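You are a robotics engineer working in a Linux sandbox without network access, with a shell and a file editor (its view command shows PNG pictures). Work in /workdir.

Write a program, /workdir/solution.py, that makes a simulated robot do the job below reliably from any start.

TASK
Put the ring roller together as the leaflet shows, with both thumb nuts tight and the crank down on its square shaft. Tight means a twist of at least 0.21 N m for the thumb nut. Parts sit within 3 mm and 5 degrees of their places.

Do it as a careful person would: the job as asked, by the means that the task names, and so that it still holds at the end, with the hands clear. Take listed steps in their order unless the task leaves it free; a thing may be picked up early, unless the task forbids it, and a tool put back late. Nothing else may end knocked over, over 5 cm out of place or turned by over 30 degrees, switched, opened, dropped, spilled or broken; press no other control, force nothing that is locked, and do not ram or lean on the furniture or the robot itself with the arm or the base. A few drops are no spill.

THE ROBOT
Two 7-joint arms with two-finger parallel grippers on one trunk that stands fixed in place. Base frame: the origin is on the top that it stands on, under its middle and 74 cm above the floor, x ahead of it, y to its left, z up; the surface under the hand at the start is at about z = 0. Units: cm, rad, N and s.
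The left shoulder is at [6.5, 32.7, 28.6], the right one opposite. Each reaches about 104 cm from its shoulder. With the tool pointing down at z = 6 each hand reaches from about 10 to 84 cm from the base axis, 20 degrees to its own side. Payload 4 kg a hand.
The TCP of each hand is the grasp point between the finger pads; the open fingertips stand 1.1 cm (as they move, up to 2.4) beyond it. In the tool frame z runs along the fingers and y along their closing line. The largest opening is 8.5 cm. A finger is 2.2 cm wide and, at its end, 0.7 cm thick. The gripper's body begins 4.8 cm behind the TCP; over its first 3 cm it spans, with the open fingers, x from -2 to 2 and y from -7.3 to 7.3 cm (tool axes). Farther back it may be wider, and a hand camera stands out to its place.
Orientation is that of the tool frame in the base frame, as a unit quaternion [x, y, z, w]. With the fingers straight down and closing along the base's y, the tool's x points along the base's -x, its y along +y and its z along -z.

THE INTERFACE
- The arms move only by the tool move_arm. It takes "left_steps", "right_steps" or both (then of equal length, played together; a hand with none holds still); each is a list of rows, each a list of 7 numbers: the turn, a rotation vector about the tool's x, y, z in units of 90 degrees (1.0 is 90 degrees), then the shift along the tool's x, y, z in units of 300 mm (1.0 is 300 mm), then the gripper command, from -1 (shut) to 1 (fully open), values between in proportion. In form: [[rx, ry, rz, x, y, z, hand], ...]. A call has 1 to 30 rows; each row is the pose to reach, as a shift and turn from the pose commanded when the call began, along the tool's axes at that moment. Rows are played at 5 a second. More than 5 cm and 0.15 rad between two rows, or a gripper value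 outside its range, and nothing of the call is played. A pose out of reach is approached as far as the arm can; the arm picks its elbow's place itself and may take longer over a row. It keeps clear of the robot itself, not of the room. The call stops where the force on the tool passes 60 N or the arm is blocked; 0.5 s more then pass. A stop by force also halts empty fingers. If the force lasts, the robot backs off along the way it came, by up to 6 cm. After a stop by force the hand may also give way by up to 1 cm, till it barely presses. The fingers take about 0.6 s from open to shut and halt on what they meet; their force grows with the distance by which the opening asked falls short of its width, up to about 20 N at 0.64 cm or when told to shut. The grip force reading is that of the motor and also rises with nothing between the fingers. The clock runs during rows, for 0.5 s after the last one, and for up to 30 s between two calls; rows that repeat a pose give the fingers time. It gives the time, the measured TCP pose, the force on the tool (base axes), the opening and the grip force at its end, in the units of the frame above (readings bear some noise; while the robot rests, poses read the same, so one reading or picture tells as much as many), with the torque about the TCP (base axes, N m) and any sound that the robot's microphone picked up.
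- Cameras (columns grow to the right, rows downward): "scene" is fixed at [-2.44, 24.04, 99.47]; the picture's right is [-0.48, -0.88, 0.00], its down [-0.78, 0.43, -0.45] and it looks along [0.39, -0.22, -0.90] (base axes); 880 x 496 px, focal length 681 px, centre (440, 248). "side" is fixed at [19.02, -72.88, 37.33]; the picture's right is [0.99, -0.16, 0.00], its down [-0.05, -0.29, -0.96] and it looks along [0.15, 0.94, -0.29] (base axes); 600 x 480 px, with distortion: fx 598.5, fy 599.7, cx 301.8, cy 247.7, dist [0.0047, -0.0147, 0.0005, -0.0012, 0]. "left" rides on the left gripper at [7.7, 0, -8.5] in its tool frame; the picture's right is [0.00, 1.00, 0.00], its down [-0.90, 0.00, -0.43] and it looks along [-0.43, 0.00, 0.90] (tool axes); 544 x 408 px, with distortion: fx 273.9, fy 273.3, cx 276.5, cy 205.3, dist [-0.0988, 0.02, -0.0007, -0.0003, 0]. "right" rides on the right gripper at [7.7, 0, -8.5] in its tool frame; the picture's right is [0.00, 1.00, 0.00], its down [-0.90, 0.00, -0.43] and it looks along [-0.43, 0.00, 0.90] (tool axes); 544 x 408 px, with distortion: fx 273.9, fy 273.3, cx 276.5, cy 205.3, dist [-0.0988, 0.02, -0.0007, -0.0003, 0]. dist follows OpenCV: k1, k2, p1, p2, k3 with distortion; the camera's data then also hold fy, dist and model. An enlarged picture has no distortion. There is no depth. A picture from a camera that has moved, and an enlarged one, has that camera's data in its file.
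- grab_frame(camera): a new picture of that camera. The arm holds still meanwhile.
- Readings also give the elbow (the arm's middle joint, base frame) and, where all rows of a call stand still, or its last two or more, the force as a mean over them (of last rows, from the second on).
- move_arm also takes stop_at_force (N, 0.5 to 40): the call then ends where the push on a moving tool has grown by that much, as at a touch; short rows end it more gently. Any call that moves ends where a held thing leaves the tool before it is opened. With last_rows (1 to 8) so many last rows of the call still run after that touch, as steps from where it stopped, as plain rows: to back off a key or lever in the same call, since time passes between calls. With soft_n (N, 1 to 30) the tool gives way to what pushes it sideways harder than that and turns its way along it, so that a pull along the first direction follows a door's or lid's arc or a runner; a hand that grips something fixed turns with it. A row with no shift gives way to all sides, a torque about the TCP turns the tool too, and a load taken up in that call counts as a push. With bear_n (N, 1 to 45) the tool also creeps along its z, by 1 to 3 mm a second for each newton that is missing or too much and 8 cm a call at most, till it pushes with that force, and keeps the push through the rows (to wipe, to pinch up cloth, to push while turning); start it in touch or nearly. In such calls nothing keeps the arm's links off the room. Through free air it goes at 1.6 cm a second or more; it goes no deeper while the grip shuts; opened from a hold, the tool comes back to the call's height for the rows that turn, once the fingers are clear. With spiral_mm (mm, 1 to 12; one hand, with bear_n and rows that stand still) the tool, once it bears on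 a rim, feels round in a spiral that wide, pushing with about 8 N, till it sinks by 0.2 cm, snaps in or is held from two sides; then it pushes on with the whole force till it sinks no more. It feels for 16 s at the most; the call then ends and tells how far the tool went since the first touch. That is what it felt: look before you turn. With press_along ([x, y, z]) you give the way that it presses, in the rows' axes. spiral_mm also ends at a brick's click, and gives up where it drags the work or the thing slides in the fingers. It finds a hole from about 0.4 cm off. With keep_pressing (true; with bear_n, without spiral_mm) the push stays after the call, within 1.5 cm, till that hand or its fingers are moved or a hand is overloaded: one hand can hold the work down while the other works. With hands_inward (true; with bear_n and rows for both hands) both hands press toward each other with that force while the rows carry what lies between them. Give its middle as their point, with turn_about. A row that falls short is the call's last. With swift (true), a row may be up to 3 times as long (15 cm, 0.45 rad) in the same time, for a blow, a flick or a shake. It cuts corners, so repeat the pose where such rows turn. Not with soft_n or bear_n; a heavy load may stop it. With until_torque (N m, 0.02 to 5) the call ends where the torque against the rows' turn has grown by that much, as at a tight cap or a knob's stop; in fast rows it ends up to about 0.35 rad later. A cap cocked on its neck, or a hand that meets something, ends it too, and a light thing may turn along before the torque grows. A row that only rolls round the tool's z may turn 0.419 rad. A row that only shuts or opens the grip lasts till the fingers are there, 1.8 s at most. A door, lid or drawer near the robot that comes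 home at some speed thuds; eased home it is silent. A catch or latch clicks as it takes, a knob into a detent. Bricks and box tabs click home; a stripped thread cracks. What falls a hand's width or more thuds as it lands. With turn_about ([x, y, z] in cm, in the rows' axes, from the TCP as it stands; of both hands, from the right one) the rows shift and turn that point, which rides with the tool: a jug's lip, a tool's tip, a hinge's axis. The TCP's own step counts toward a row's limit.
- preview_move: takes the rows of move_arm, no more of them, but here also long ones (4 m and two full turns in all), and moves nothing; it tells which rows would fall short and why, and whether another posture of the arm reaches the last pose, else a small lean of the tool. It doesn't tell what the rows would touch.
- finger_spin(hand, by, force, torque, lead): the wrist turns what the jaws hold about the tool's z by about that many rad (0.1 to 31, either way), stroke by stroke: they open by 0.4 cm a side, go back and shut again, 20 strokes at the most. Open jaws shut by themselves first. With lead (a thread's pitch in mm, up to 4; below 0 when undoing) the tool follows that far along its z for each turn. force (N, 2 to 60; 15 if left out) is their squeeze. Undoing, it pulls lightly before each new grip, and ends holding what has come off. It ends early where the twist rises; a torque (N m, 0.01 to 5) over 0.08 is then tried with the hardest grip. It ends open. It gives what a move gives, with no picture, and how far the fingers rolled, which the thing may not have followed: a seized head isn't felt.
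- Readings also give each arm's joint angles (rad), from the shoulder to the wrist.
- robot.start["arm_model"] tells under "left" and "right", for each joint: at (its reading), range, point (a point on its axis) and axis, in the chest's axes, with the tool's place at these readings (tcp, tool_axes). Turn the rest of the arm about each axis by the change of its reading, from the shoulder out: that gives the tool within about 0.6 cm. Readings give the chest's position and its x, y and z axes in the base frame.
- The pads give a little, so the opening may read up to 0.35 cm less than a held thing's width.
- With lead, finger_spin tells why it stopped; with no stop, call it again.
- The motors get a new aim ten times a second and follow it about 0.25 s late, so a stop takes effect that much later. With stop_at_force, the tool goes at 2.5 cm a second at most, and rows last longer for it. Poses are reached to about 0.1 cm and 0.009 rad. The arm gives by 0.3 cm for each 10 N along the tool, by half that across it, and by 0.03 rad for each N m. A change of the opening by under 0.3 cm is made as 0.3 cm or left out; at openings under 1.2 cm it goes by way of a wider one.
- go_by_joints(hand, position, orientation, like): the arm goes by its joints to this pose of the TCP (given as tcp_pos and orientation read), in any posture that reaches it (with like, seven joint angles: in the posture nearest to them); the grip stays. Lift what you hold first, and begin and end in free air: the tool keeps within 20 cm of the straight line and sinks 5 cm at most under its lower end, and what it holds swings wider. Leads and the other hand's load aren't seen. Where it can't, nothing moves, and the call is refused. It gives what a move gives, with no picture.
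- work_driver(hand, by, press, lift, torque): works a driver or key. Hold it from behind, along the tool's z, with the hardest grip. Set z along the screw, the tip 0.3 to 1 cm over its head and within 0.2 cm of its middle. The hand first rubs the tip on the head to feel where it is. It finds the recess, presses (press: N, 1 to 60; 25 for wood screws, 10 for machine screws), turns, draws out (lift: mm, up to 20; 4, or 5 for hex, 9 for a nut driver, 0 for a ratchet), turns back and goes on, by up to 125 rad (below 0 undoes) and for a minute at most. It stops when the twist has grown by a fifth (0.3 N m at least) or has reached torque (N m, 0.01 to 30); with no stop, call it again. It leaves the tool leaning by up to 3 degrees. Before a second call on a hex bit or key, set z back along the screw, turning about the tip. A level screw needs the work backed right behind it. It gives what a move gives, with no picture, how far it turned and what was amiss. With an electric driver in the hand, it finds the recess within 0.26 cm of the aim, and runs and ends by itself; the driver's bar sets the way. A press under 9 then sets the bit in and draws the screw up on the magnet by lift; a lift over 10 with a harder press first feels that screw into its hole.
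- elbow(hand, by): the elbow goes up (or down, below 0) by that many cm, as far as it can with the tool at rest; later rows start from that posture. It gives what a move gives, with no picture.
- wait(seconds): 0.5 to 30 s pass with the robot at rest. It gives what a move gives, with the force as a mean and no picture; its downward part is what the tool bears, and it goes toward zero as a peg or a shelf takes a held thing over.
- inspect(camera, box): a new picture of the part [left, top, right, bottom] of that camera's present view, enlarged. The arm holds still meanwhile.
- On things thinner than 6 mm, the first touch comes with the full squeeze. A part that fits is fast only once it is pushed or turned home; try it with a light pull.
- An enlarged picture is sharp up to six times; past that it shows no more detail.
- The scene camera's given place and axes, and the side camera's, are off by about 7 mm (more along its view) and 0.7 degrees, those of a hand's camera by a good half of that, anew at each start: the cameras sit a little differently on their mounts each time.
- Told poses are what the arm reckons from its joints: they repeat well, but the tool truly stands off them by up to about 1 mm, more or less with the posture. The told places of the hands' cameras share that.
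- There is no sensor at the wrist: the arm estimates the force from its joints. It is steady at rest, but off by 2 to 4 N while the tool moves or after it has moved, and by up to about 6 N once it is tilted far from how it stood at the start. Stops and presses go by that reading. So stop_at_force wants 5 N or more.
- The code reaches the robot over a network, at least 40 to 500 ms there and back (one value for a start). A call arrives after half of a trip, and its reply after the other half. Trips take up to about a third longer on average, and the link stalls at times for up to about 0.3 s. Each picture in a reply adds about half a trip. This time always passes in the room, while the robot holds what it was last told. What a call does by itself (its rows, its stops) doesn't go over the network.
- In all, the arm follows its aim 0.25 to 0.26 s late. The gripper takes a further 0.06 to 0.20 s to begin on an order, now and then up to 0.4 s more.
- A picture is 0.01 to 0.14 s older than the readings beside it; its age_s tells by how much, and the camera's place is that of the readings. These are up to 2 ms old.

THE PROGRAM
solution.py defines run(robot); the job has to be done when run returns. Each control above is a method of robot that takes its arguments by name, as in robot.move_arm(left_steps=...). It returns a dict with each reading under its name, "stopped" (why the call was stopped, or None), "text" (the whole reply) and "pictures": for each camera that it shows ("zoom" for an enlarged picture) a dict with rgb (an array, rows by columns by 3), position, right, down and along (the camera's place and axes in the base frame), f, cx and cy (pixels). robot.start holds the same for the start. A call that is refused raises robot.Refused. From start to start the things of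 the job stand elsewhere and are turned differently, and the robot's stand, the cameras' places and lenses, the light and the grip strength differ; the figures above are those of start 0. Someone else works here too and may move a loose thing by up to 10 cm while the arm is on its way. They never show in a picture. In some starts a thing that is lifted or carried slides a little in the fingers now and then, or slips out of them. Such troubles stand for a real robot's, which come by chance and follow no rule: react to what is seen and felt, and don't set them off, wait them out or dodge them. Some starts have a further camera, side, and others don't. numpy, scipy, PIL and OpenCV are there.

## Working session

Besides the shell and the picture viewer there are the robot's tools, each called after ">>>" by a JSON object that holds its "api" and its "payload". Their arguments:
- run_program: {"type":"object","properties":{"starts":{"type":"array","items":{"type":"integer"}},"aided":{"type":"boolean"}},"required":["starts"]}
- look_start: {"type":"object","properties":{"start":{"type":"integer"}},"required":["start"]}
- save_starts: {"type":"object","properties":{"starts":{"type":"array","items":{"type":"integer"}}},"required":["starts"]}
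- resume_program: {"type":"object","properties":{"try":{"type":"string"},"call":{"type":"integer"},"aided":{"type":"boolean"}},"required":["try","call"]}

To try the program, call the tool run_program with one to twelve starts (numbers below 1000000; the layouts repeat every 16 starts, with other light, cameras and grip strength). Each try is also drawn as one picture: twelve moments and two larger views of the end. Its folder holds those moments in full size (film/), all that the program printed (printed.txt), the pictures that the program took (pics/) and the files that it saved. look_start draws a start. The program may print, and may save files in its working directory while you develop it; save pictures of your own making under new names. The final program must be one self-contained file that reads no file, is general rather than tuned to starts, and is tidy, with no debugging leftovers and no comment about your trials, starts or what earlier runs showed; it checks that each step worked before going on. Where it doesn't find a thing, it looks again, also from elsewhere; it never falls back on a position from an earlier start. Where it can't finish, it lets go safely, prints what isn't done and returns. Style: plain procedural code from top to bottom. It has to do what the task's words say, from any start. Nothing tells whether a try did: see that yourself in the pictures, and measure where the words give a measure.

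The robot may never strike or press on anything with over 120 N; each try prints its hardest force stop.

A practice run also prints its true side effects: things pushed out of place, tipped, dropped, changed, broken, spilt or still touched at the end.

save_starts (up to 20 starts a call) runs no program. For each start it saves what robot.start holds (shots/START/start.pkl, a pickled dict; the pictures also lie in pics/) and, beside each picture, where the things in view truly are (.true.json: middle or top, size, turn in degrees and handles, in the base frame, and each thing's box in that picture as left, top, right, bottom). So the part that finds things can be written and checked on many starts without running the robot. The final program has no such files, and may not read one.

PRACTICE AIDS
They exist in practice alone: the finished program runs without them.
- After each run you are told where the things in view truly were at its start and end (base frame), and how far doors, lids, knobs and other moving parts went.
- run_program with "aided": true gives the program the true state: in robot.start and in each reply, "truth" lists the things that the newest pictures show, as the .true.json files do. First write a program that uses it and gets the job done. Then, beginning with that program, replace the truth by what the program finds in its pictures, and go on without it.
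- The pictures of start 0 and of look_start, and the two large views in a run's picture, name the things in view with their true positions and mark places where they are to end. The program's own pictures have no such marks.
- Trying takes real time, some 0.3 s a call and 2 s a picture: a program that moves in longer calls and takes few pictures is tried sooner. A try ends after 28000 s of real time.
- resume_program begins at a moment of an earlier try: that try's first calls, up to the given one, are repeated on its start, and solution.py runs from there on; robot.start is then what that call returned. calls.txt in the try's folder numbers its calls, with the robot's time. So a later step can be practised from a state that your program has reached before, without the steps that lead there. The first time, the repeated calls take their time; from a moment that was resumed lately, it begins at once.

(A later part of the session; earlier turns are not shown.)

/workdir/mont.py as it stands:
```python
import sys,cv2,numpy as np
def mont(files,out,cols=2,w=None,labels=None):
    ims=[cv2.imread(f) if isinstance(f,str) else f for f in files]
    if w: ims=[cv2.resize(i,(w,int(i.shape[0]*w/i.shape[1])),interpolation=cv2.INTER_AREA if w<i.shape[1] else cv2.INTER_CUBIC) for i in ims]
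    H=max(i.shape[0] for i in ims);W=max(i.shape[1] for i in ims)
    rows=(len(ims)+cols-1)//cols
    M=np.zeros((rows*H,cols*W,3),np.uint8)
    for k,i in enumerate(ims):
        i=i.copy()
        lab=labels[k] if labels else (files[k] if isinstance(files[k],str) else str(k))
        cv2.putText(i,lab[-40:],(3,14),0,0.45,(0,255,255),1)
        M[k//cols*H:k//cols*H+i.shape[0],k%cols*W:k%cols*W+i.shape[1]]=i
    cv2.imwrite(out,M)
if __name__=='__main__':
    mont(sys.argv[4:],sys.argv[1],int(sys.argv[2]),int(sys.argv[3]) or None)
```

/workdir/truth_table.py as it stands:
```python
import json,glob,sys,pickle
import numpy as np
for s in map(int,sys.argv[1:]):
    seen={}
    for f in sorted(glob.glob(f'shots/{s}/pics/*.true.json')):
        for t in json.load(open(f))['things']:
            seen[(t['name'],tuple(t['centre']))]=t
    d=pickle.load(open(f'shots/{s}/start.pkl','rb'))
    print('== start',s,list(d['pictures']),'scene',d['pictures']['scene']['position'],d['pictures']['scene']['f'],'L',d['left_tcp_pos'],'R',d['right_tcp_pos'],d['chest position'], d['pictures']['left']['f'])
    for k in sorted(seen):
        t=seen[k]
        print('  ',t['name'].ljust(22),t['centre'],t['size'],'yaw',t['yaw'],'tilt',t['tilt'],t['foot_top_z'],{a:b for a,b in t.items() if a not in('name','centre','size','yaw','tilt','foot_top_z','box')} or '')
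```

View /workdir/v/a.png

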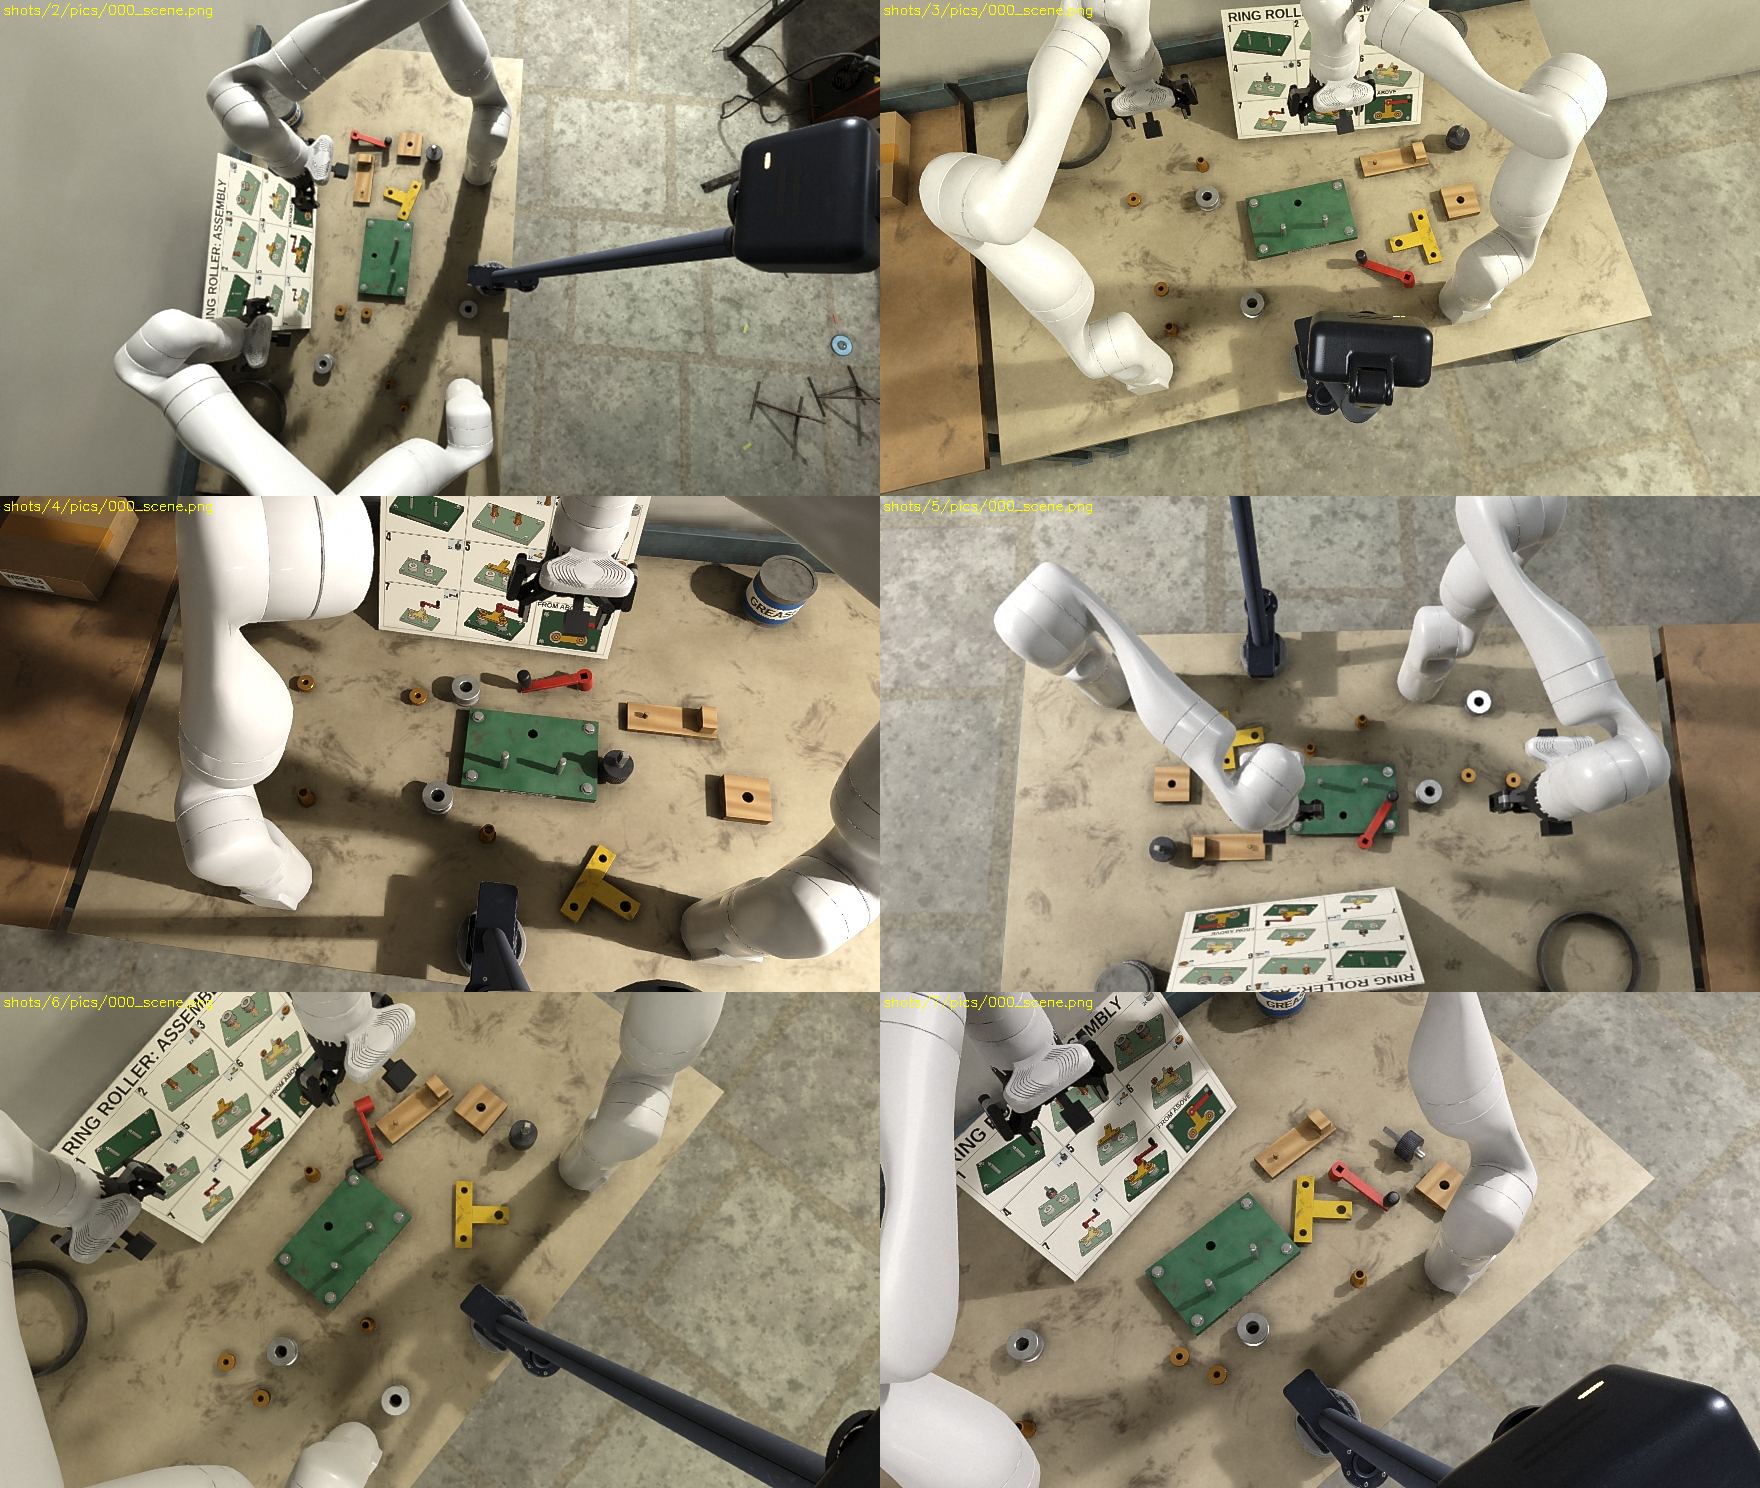

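View /workdir/v/b.png

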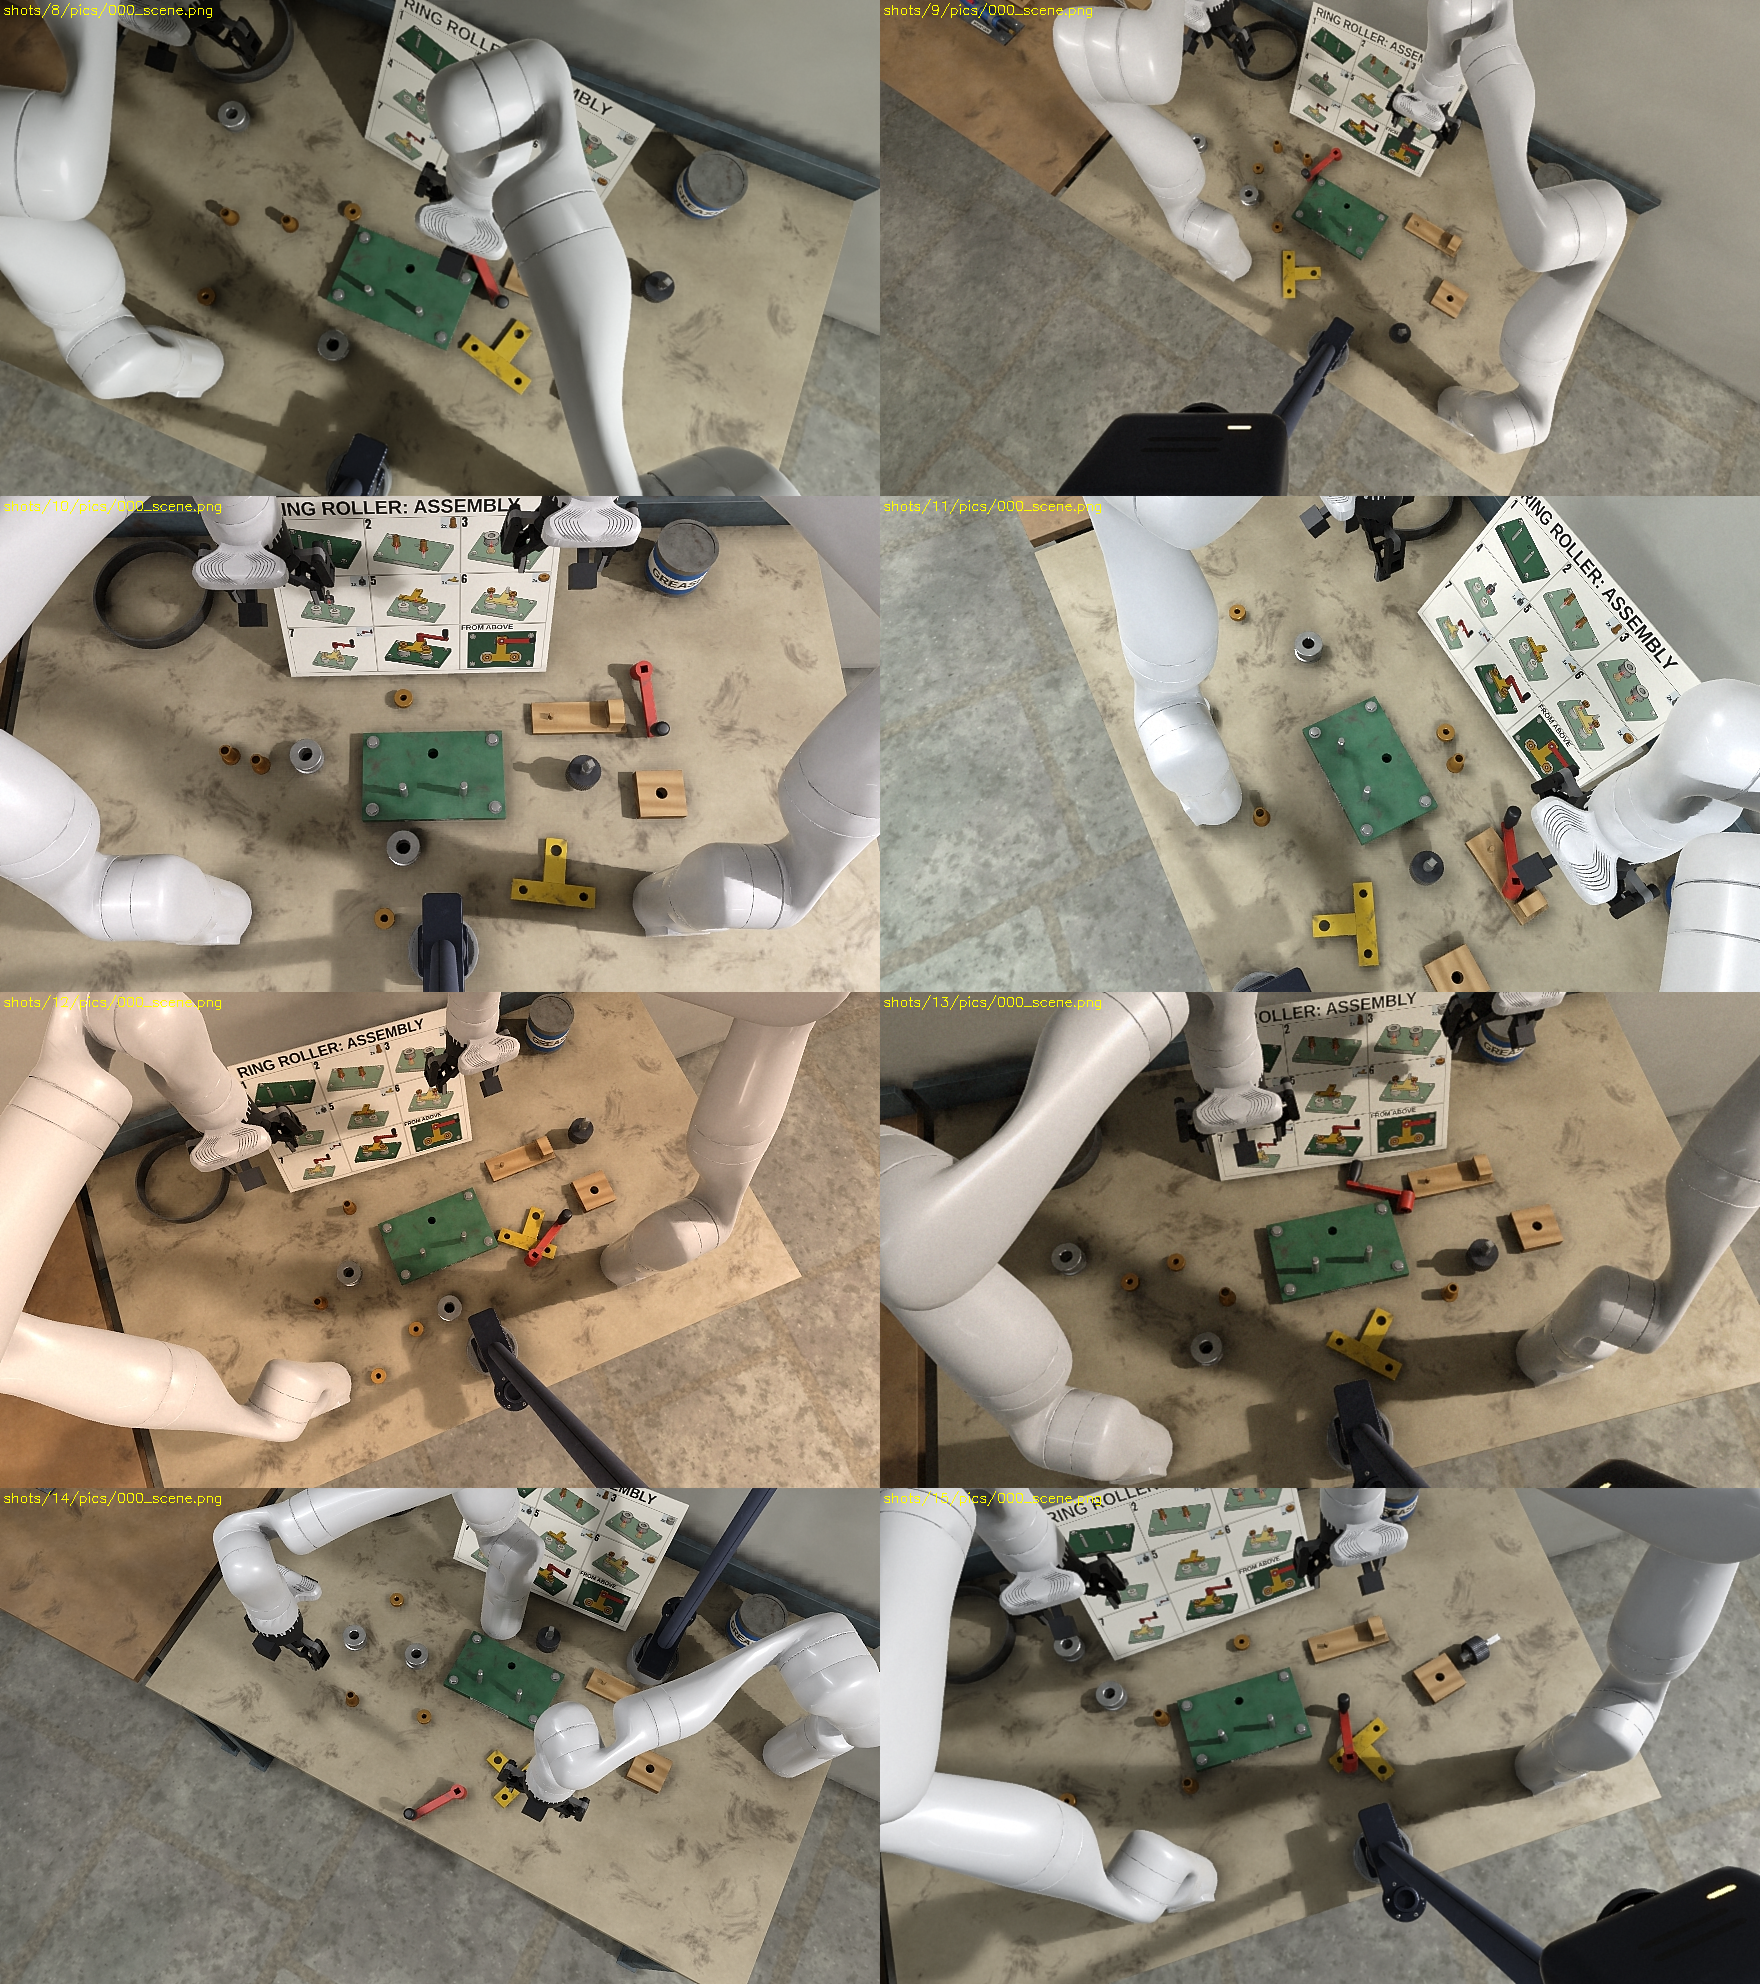

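```bash
cd /workdir; cat > solution.py <<'E'
import numpy as np, cv2, pickle, sys, os
from scipy.spatial.transform import Rotation as Rot
def run(robot):
    print(sys.version, os.getcwd(), [a for a in dir(robot) if not a.startswith('_')])
    r=robot.inspect(camera='scene',box=[270,0,570,185])
    print(r['text'])
    print({k:v for k,v in r['pictures']['zoom'].items() if k!='rgb'}, r['pictures']['zoom']['rgb'].shape)
    for b in ([280,20,400,110],[370,20,490,110],[450,20,570,110],[280,100,400,190],[370,100,490,190],[450,100,570,190]):
        r=robot.inspect(camera='scene',box=b)
        print(r['pictures']['zoom']['rgb'].shape)
    r=robot.grab_frame(camera='left'); print(r.keys(), r['text'])
    r=robot.move_arm(left_steps=[[0,0,0,0,0,-0.05,1]]); print(r.keys(), r['text'], list(r['pictures']))
    r=robot.preview_move(left_steps=[[0,0,0,0,0,-0.05,1],[0,0,0,-3,0,-0.05,1]]); print(r.keys(), r['text'], list(r['pictures']))
    r=robot.inspect(camera='left',box=[0,0,544,408]);print({k:v for k,v in r['pictures']['zoom'].items() if k!='rgb'}, r['pictures']['zoom']['rgb'].shape)
    r=robot.inspect(camera='left',box=[200,50,300,150]);print({k:v for k,v in r['pictures']['zoom'].items() if k!='rgb'}, r['pictures']['zoom']['rgb'].shape)
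    r=robot.inspect(camera='left',box=[200,50,400,150]);print({k:v for k,v in r['pictures']['zoom'].items() if k!='rgb'}, r['pictures']['zoom']['rgb'].shape)
    r=robot.inspect(camera='left',box=[200,50,240,90]);print({k:v for k,v in r['pictures']['zoom'].items() if k!='rgb'}, r['pictures']['zoom']['rgb'].shape)
    print(r.get('truth'))
E
```

```text
(no output)
```

>>> {"api": "run_program", "payload": {"starts": [10], "aided": true}}

```text
start 10: the program ran to its end; ended at 10 s after 14 calls; force stops 0; side effects: none; picture: runs/003_start10/film.png
truly, at the start (base frame, cm): bronze bush middle [28.7, 28.3, 1.8], turned -164.0 degrees; grooved roller middle [14.9, 5.7, 1.5], turned 143.0 degrees; bronze bush middle [30.3, 33.2, 1.8], turned -172.0 degrees; grooved roller middle [29.6, 20.8, 1.5], turned -92.0 degrees; knurled drive roller middle [25.7, -22.0, 4.5], turned -155.0 degrees; bridge plate middle [11.2, -17.0, 0.5], turned -98.0 degrees; crank middle [37.8, -33.7, 2.9], turned -173.0 degrees; thumb nut middle [39.3, 5.7, 0.8], turned -162.0 degrees; thumb nut middle [4.7, 8.5, 0.8], turned 134.0 degrees; leaflet middle [53.4, 3.2, 13.3], turned -90.0 degrees; crank rest middle [35.5, -22.5, 1.8], turned -90.0 degrees; roller rest middle [22.5, -34.0, 1.1], turned -90.0 degrees; rolled steel ring middle [58.9, 47.9, 2.4], turned -79.0 degrees; grease tin middle [62.0, -41.0, 4.3], turned -102.0 degrees; rolled steel ring middle [59.0, 48.0, 0.8], turned -90.0 degrees
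truly, at the end (base frame, cm): bronze bush middle [28.7, 28.3, 1.8], turned -164.0 degrees; grooved roller middle [14.9, 5.7, 1.5], turned 143.0 degrees; bronze bush middle [30.3, 33.2, 1.8], turned -172.0 degrees; grooved roller middle [29.6, 20.8, 1.5], turned -92.0 degrees; knurled drive roller middle [25.7, -22.0, 4.5], turned -155.0 degrees; bridge plate middle [11.2, -17.0, 0.5], turned -98.0 degrees; crank middle [37.8, -33.7, 2.9], turned -173.0 degrees; thumb nut middle [39.3, 5.7, 0.8], turned -162.0 degrees; thumb nut middle [4.7, 8.5, 0.8], turned 134.0 degrees; leaflet middle [53.4, 3.2, 13.3], turned -90.0 degrees; crank rest middle [35.5, -22.5, 1.8], turned -90.0 degrees; roller rest middle [22.5, -34.0, 1.1], turned -90.0 degrees; grease tin middle [62.0, -41.0, 4.3], turned -102.0 degrees; rolled steel ring middle [58.9, 47.9, 2.4], turned -79.0 degrees
own': array([0.9024, 0.0031, 0.4309]), 'along': array([ 0.4309,  0.001 , -0.9024]), 'f': 1058.2, 'cx': 378.6, 'cy': 624.7, 'age_s': 0.035} (410, 544, 3)
{'position': array([34.24, 19.29, 40.54]), 'right': array([-3.3e-03,  1.0e+00, -4.0e-04]), 'down': array([0.9024, 0.0031, 0.4309]), 'along': array([ 0.4309,  0.001 , -0.9024]), 'f': 710.8, 'cx': 206.2, 'cy': 489.5, 'age_s': 0.025} (410, 544, 3)
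{'position': array([34.24, 19.28, 40.54]), 'right': array([-3.3e-03,  1.0e+00, -4.0e-04]), 'down': array([0.9024, 0.0031, 0.4309]), 'along': array([ 4.309e-01,  9.000e-04, -9.024e-01]), 'f': 2550.5, 'cx': 815.3, 'cy': 1505.8, 'age_s': 0.034} (410, 544, 3)
[{'name': 'bronze bush', 'centre': [28.7, 28.3, 1.8], 'size': [2.9, 2.9, 3.5], 'yaw': -164.0, 'tilt': 0, 'foot_top_z': [0.0, 3.5]}, {'name': 'grooved roller', 'centre': [14.9, 5.7, 1.5], 'size': [5.0, 5.0, 3.0], 'yaw': 143.0, 'tilt': 0, 'foot_top_z': [0.0, 3.0]}, {'name': 'bronze bush', 'centre': [30.3, 33.2, 1.8], 'size': [2.9, 2.9, 3.5], 'yaw': -172.0, 'tilt': 0, 'foot_top_z': [0.0, 3.5]}, {'name': 'grooved roller', 'centre': [29.6, 20.8, 1.5], 'size': [5.0, 5.0, 3.0], 'yaw': -92.0, 'tilt': 0, 'foot_top_z': [0.0, 3.0]}, {'name': 'knurled drive roller', 'centre': [25.7, -22.0, 4.5], 'size': [5.0, 5.0, 8.9], 'yaw': -155.0, 'tilt': 0, 'foot_top_z': [0.0, 8.9]}, {'name': 'bridge plate', 'centre': [11.2, -17.0, 0.5], 'size': [12.4, 9.7, 1.0], 'yaw': -98.0, 'tilt': 0, 'foot_top_z': [0.0, 1.0]}, {'name': 'crank', 'centre': [37.8, -33.7, 2.9], 'size': [12.6, 2.8, 7.8], 'yaw': -173.0, 'tilt': 14, 'foot_top_z': [-2.4, 8.2]}, {'name': 'thumb nut', 'centre': [39.3, 5.7, 0.8], 'size': [3.0, 3.0, 1.5], 'yaw': -162.0, 'tilt': 0, 'foot_top_z': [0.0, 1.5]}, {'name': 'thumb nut', 'centre': [4.7, 8.5, 0.8], 'size': [3.0, 3.0, 1.5], 'yaw': 134.0, 'tilt': 0, 'foot_top_z': [0.0, 1.5]}, {'name': 'leaflet', 'centre': [53.4, 3.2, 13.3], 'size': [42.0, 19.3, 26.5], 'yaw': -90.0, 'tilt': 0, 'foot_top_z': [0.0, 26.5]}, {'name': 'crank rest', 'centre': [35.5, -22.5, 1.8], 'size': [15.0, 5.2, 3.6], 'yaw': -90.0, 'tilt': 0, 'foot_top_z': [0.0, 3.6]}, {'name': 'roller rest', 'centre': [22.5, -34.0, 1.1], 'size': [7.2, 7.2, 2.2], 'yaw': -90.0, 'tilt':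 0, 'foot_top_z': [0.0, 2.2]}, {'name': 'grease tin', 'centre': [62.0, -41.0, 4.3], 'size': [9.9, 9.9, 8.5], 'yaw': -102.0, 'tilt': 0, 'foot_top_z': [0.0, 8.5]}, {'name': 'rolled steel ring', 'centre': [58.9, 47.9, 2.4], 'size': [19.3, 19.3, 1.6], 'yaw': -79.0, 'tilt': 0, 'foot_top_z': [1.6, 3.2]}]
```

>>> {"api": "save_starts", "payload": {"starts": [16,17,22,30,43,1013]}}

```text
shots/16: start.pkl, pics/000_scene.true.json, pics/000_right.true.json, pics/000_left.true.json, pics/000_side.true.json
shots/17: start.pkl, pics/000_scene.true.json, pics/000_right.true.json, pics/000_left.true.json, pics/000_side.true.json
shots/22: start.pkl, pics/000_scene.true.json, pics/000_right.true.json, pics/000_left.true.json, pics/000_side.true.json
shots/30: start.pkl, pics/000_scene.true.json, pics/000_right.true.json, pics/000_left.true.json, pics/000_side.true.json
shots/43: start.pkl, pics/000_scene.true.json, pics/000_right.true.json, pics/000_left.true.json, pics/000_side.true.json
shots/1013: start.pkl, pics/000_scene.true.json, pics/000_right.true.json, pics/000_left.true.json, pics/000_side.true.json
```

```bash
cd /workdir; ls runs/003_start10 runs/003_start10/*/; cut -c1-700 runs/003_start10/printed.txt | grep -v '^right_\|^left_\|^chest'; cat runs/003_start10/calls.txt | cut -c1-200; python3 truth_table.py 16 17 22 30 | cut -c1-150
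```

```text
runs/003_start10:
calls.txt
film
film.png
pics
printed.txt
solution.py

runs/003_start10/film/:
00_0s.png
01_0s.png
02_0s.png
03_5s.png
04_5s.png
05_5s.png
06_5s.png
07_5s.png
08_5s.png
09_10s.png
10_10s.png
11_10s.png

runs/003_start10/pics/:
000_left.json
000_left.png
000_right.json
000_right.png
000_scene.json
000_scene.png
000_side.json
000_side.png
001_zoom.json
001_zoom.png
002_zoom.json
002_zoom.png
003_zoom.json
003_zoom.png
004_zoom.json
004_zoom.png
005_zoom.json
005_zoom.png
006_zoom.json
006_zoom.png
007_zoom.json
007_zoom.png
008_left.json
008_left.png
012_zoom.json
012_zoom.png
013_zoom.json
013_zoom.png
014_zoom.json
014_zoom.png
015_zoom.json
015_zoom.png
3.13.15 (main, Aug  5 2026, 12:25:43) [GCC 15.3.0] /workdir/runs/003_start10 ['Refused', 'start']
2.68 times; it has an f, cx and cy of its own
{'position': array([ -0.48,  -0.19, 103.89]), 'right': array([-0.0224, -0.9997,  0.    ]), 'down': array([-0.957 ,  0.0214, -0.2892]), 'along': array([ 0.2891, -0.0065, -0.9573]), 'f': 1826.8, 'cx': 493.6, 'cy': 664.9, 'age_s': 0.072} (496, 880, 3)
(496, 880, 3)
(496, 880, 3)
(496, 880, 3)
(496, 880, 3)
(496, 880, 3)
(496, 880, 3)
dict_keys(['stopped', 'text', 'taken', 'truth', 'pictures']) taken
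dict_keys(['stopped', 'text', 'clock', 'left_tcp_pos', 'left_orientation', 'left_force', 'left_moment', 'left_gripper_width', 'left_grasp_force', 'left_joint angles', 'left_elbow', 'right_tcp_pos', 'right_orientation', 'right_force', 'right_moment', 'right_gripper_width', 'right_grasp_force', 'right_joint angles', 'right_elbow', "left joints allow a turn about the tool's z of", 'chest position', 'chest axes', 'truth', 'pictures']) clock: 6.6
left joints allow a turn about the tool's z of: [0.349, -5.934]
dict_keys(['stopped', 'text', 'left hand would fall short', 'truth', 'pictures']) left hand would fall short: row 2 (row 2: joint 4, 6 at its end (1 is at the shoulder); short by 63.0 cm and 0.0 rad; no clear posture reaches the last pose from here) []
{'position': array([34.24, 19.29, 40.53]), 'right': array([-3.2e-03,  1.0e+00, -4.0e-04]), 'down': array([0.9025, 0.0031, 0.4307]), 'along': array([ 0.4307,  0.001 , -0.9025]), 'f': 241.5, 'cx': 276.2, 'cy': 205.3, 'age_s': 0.022} (410, 544, 3)
{'position': array([34.24, 19.29, 40.54]), 'right': array([-3.3e-03,  1.0e+00, -4.0e-04]), 'down': array([0.9024, 0.0031, 0.4309]), 'along': array([ 0.4309,  0.001 , -0.9024]), 'f': 1058.2, 'cx': 378.6, 'cy': 624.7, 'age_s': 0.035} (410, 544, 3)
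{'position': array([34.24, 19.29, 40.54]), 'right': array([-3.3e-03,  1.0e+00, -4.0e-04]), 'down': array([0.9024, 0.0031, 0.4309]), 'along': array([ 0.4309,  0.001 , -0.9024]), 'f': 710.8, 'cx': 206.2, 'cy': 489.5, 'age_s': 0.025} (410, 544, 3)
{'position': array([34.24, 19.28, 40.54]), 'right': array([-3.3e-03,  1.0e+00, -4.0e-04]), 'down': array([0.9024, 0.0031, 0.4309]), 'along': array([ 4.309e-01,  9.000e-04, -9.024e-01]), 'f': 2550.5, 'cx': 815.3, 'cy': 1505.8, 'age_s': 0.034} (410, 544, 3)
[{'name': 'bronze bush', 'centre': [28.7, 28.3, 1.8], 'size': [2.9, 2.9, 3.5], 'yaw': -164.0, 'tilt': 0, 'foot_top_z': [0.0, 3.5]}, {'name': 'grooved roller', 'centre': [14.9, 5.7, 1.5], 'size': [5.0, 5.0, 3.0], 'yaw': 143.0, 'tilt': 0, 'foot_top_z': [0.0, 3.0]}, {'name': 'bronze bush', 'centre': [30.3, 33.2, 1.8], 'size': [2.9, 2.9, 3.5], 'yaw': -172.0, 'tilt': 0, 'foot_top_z': [0.0, 3.5]}, {'name': 'grooved roller', 'centre': [29.6, 20.8, 1.5], 'size': [5.0, 5.0, 3.0], 'yaw': -92.0, 'tilt': 0, 'foot_top_z': [0.0, 3.0]}, {'name': 'knurled drive roller', 'centre': [25.7, -22.0, 4.5], 'size': [5.0, 5.0, 8.9], 'yaw': -155.0, 'tilt': 0, 'foot_top_z': [0.0, 8.9]}, {'name': 'bridge plate', 'centr
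1 0.3 s inspect
2 1.0 s inspect
3 1.7 s inspect
4 2.4 s inspect
5 3.1 s inspect
6 3.8 s inspect
7 4.5 s inspect
8 5.2 s grab_frame
9 6.6 s move_arm
10 7.0 s preview_move
11 7.5 s inspect
12 8.2 s inspect
13 8.9 s inspect
14 9.6 s inspect
== start 16 ['scene', 'right', 'left', 'side'] scene [  9.75   8.4  103.75] 629.4 L [39.83, 37.07, 31.04] R [45.3, -7.75, 32.11] [0.0, -0.01, 28.57] 2
   bridge plate           [14.1, -14.9, 0.5] [12.4, 9.7, 1.0] yaw 9.0 tilt 0 [0.0, 1.0] 
   bronze bush            [38.4, 34.3, 1.8] [2.9, 2.9, 3.5] yaw 13.0 tilt 0 [0.0, 3.5] 
   bronze bush            [38.5, 23.0, 1.8] [2.9, 2.9, 3.5] yaw 132.0 tilt 0 [0.0, 3.5] 
   crank                  [41.8, -17.6, 5.1] [12.6, 2.8, 7.8] yaw -112.0 tilt 0 [1.2, 9.0] 
   crank rest             [40.2, -14.0, 1.8] [15.0, 5.2, 3.6] yaw -58.0 tilt 0 [0.0, 3.6] 
   grooved roller         [18.1, 6.7, 1.5] [5.0, 5.0, 3.0] yaw 41.0 tilt 0 [0.0, 3.0] 
   grooved roller         [26.6, 23.5, 1.5] [5.0, 5.0, 3.0] yaw 37.0 tilt 0 [0.0, 3.0] 
   knurled drive roller   [17.9, -2.4, 2.5] [5.0, 5.0, 8.9] yaw 85.0 tilt 90 [-0.9, 5.8] 
   leaflet                [60.5, 13.5, 13.3] [42.0, 19.3, 26.5] yaw -82.0 tilt 0 [0.0, 26.5] 
   rolled steel ring      [63.9, 52.9, 2.4] [19.3, 19.3, 1.6] yaw -79.0 tilt 0 [1.6, 3.2] 
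   rolled steel ring      [64.0, 53.0, 0.8] [19.3, 19.3, 1.6] yaw -90.0 tilt 0 [0.0, 1.6] 
   roller rest            [27.5, -29.0, 1.1] [7.2, 7.2, 2.2] yaw -90.0 tilt 0 [0.0, 2.2] 
   thumb nut              [18.0, 15.1, 0.8] [3.0, 3.0, 1.5] yaw 177.0 tilt 0 [0.0, 1.5] 
   thumb nut              [35.0, 43.5, 0.8] [3.0, 3.0, 1.5] yaw -82.0 tilt 0 [0.0, 1.5] 
== start 17 ['scene', 'right', 'left', 'side'] scene [-9.67 -9.47 99.7 ] 532.5 L [43.71, 32.34, 29.32] R [44.38, -12.26, 32.1] [0.01, 0.0, 28.59] 273.
   bridge plate           [18.8, -24.8, 0.5] [12.4, 9.7, 1.0] yaw -66.0 tilt 0 [0.0, 1.0] 
   bronze bush            [12.6, 25.6, 1.8] [2.9, 2.9, 3.5] yaw -37.0 tilt 0 [0.0, 3.5] 
   bronze bush            [39.5, 17.1, 1.8] [2.9, 2.9, 3.5] yaw -179.0 tilt 0 [0.0, 3.5] 
   crank                  [38.2, -18.7, 3.0] [12.6, 2.8, 7.8] yaw 153.0 tilt 24 [-2.4, 8.5] 
   crank rest             [35.7, -26.2, 1.8] [15.0, 5.2, 3.6] yaw -96.0 tilt 0 [0.0, 3.6] 
   grooved roller         [16.7, 9.9, 1.5] [5.0, 5.0, 3.0] yaw -127.0 tilt 0 [0.0, 3.0] 
   grooved roller         [44.8, -0.6, 1.5] [5.0, 5.0, 3.0] yaw -71.0 tilt 0 [0.0, 3.0] 
   knurled drive roller   [16.2, -7.5, 4.5] [5.0, 5.0, 8.9] yaw -45.0 tilt 0 [0.0, 8.9] 
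   leaflet                [62.8, -3.3, 13.3] [42.0, 19.3, 26.5] yaw -90.0 tilt 0 [0.0, 26.5] 
   rolled steel ring      [63.9, 42.9, 2.4] [19.3, 19.3, 1.6] yaw -79.0 tilt 0 [1.6, 3.2] 
   rolled steel ring      [64.0, 43.0, 0.8] [19.3, 19.3, 1.6] yaw -90.0 tilt 0 [0.0, 1.6] 
   roller rest            [27.5, -39.0, 1.1] [7.2, 7.2, 2.2] yaw -90.0 tilt 0 [0.0, 2.2] 
   thumb nut              [34.3, 14.6, 0.8] [3.0, 3.0, 1.5] yaw 94.0 tilt 0 [0.0, 1.5] 
   thumb nut              [45.8, 20.8, 0.8] [3.0, 3.0, 1.5] yaw -92.0 tilt 0 [0.0, 1.5] 
== start 22 ['scene', 'right', 'left', 'side'] scene [  3.07  -3.53 106.29] 544.2 L [33.04, 17.95, 37.33] R [43.15, -15.83, 28.52] [0.01, -0.01, 28.57
   bridge plate           [14.6, -13.6, 0.5] [12.4, 9.7, 1.0] yaw 128.0 tilt 0 [0.0, 1.0] 
   bronze bush            [17.8, 15.0, 1.8] [2.9, 2.9, 3.5] yaw 77.0 tilt 0 [0.0, 3.5] 
   bronze bush            [43.6, 0.6, 1.8] [2.9, 2.9, 3.5] yaw 133.0 tilt 0 [0.0, 3.5] 
   crank                  [41.4, -11.3, 1.3] [12.6, 2.8, 7.8] yaw 153.0 tilt 90 [-0.3, 2.8] 
   crank rest             [37.1, -21.1, 1.8] [15.0, 5.2, 3.6] yaw -100.0 tilt 0 [0.0, 3.6] 
   grease tin             [67.0, -36.0, 4.3] [9.9, 9.9, 8.5] yaw -102.0 tilt 0 [0.0, 8.5] 
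   grooved roller         [5.5, 21.5, 1.5] [5.0, 5.0, 3.0] yaw -38.0 tilt 0 [0.0, 3.0] 
   grooved roller         [26.2, 27.9, 1.5] [5.0, 5.0, 3.0] yaw -32.0 tilt 0 [0.0, 3.0] 
   knurled drive roller   [18.0, -29.3, 4.5] [5.0, 5.0, 8.9] yaw -58.0 tilt 0 [0.0, 8.9] 
   leaflet                [60.9, 2.4, 13.3] [42.0, 19.3, 26.5] yaw -88.0 tilt 0 [0.0, 26.5] 
   roller rest            [27.5, -29.0, 1.1] [7.2, 7.2, 2.2] yaw -90.0 tilt 0 [0.0, 2.2] 
   thumb nut              [23.8, 36.4, 0.8] [3.0, 3.0, 1.5] yaw -135.0 tilt 0 [0.0, 1.5] 
   thumb nut              [32.7, 35.7, 0.8] [3.0, 3.0, 1.5] yaw -78.0 tilt 0 [0.0, 1.5] 
== start 30 ['scene', 'right', 'left', 'side'] scene [ 68.52 -31.19 103.02] 469.1 L [45.93, -2.28, 37.73] R [37.03, -53.89, 36.57] [0.01, 0.0, 28.61] 
   bridge plate           [36.1, -16.3, 0.5] [12.4, 9.7, 1.0] yaw 162.0 tilt 0 [0.0, 1.0] 
   bronze bush            [19.2, -9.0, 1.8] [2.9, 2.9, 3.5] yaw -14.0 tilt 0 [0.0, 3.5] 
   bronze bush            [37.8, -52.6, 1.8] [2.9, 2.9, 3.5] yaw 75.0 tilt 0 [0.0, 3.5] 
   crank                  [49.5, -26.1, 2.9] [12.6, 2.8, 7.8] yaw -35.0 tilt 14 [-2.4, 8.2] 
   grooved roller         [22.9, -45.1, 1.5] [5.0, 5.0, 3.0] yaw 81.0 tilt 0 [0.0, 3.0] 
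   grooved roller         [25.4, -59.1, 1.5] [5.0, 5.0, 3.0] yaw -52.0 tilt 0 [0.0, 3.0] 
   knurled drive roller   [6.9, -21.6, 4.5] [5.0, 5.0, 8.9] yaw 15.0 tilt 0 [0.0, 8.9] 
   roller rest            [22.5, 9.0, 1.1] [7.2, 7.2, 2.2] yaw 90.0 tilt 0 [0.0, 2.2] 
   thumb nut              [12.8, -55.7, 0.8] [3.0, 3.0, 1.5] yaw -72.0 tilt 0 [0.0, 1.5] 
   thumb nut              [34.1, -37.2, 0.8] [3.0, 3.0, 1.5] yaw -66.0 tilt 0 [0.0, 1.5] 
```

```bash
cd /workdir; python3 mont.py v/a.png 2 0 runs/003_start10/pics/00{2,3,4,5,6,7}_zoom.png
```

```text
(no output)
```

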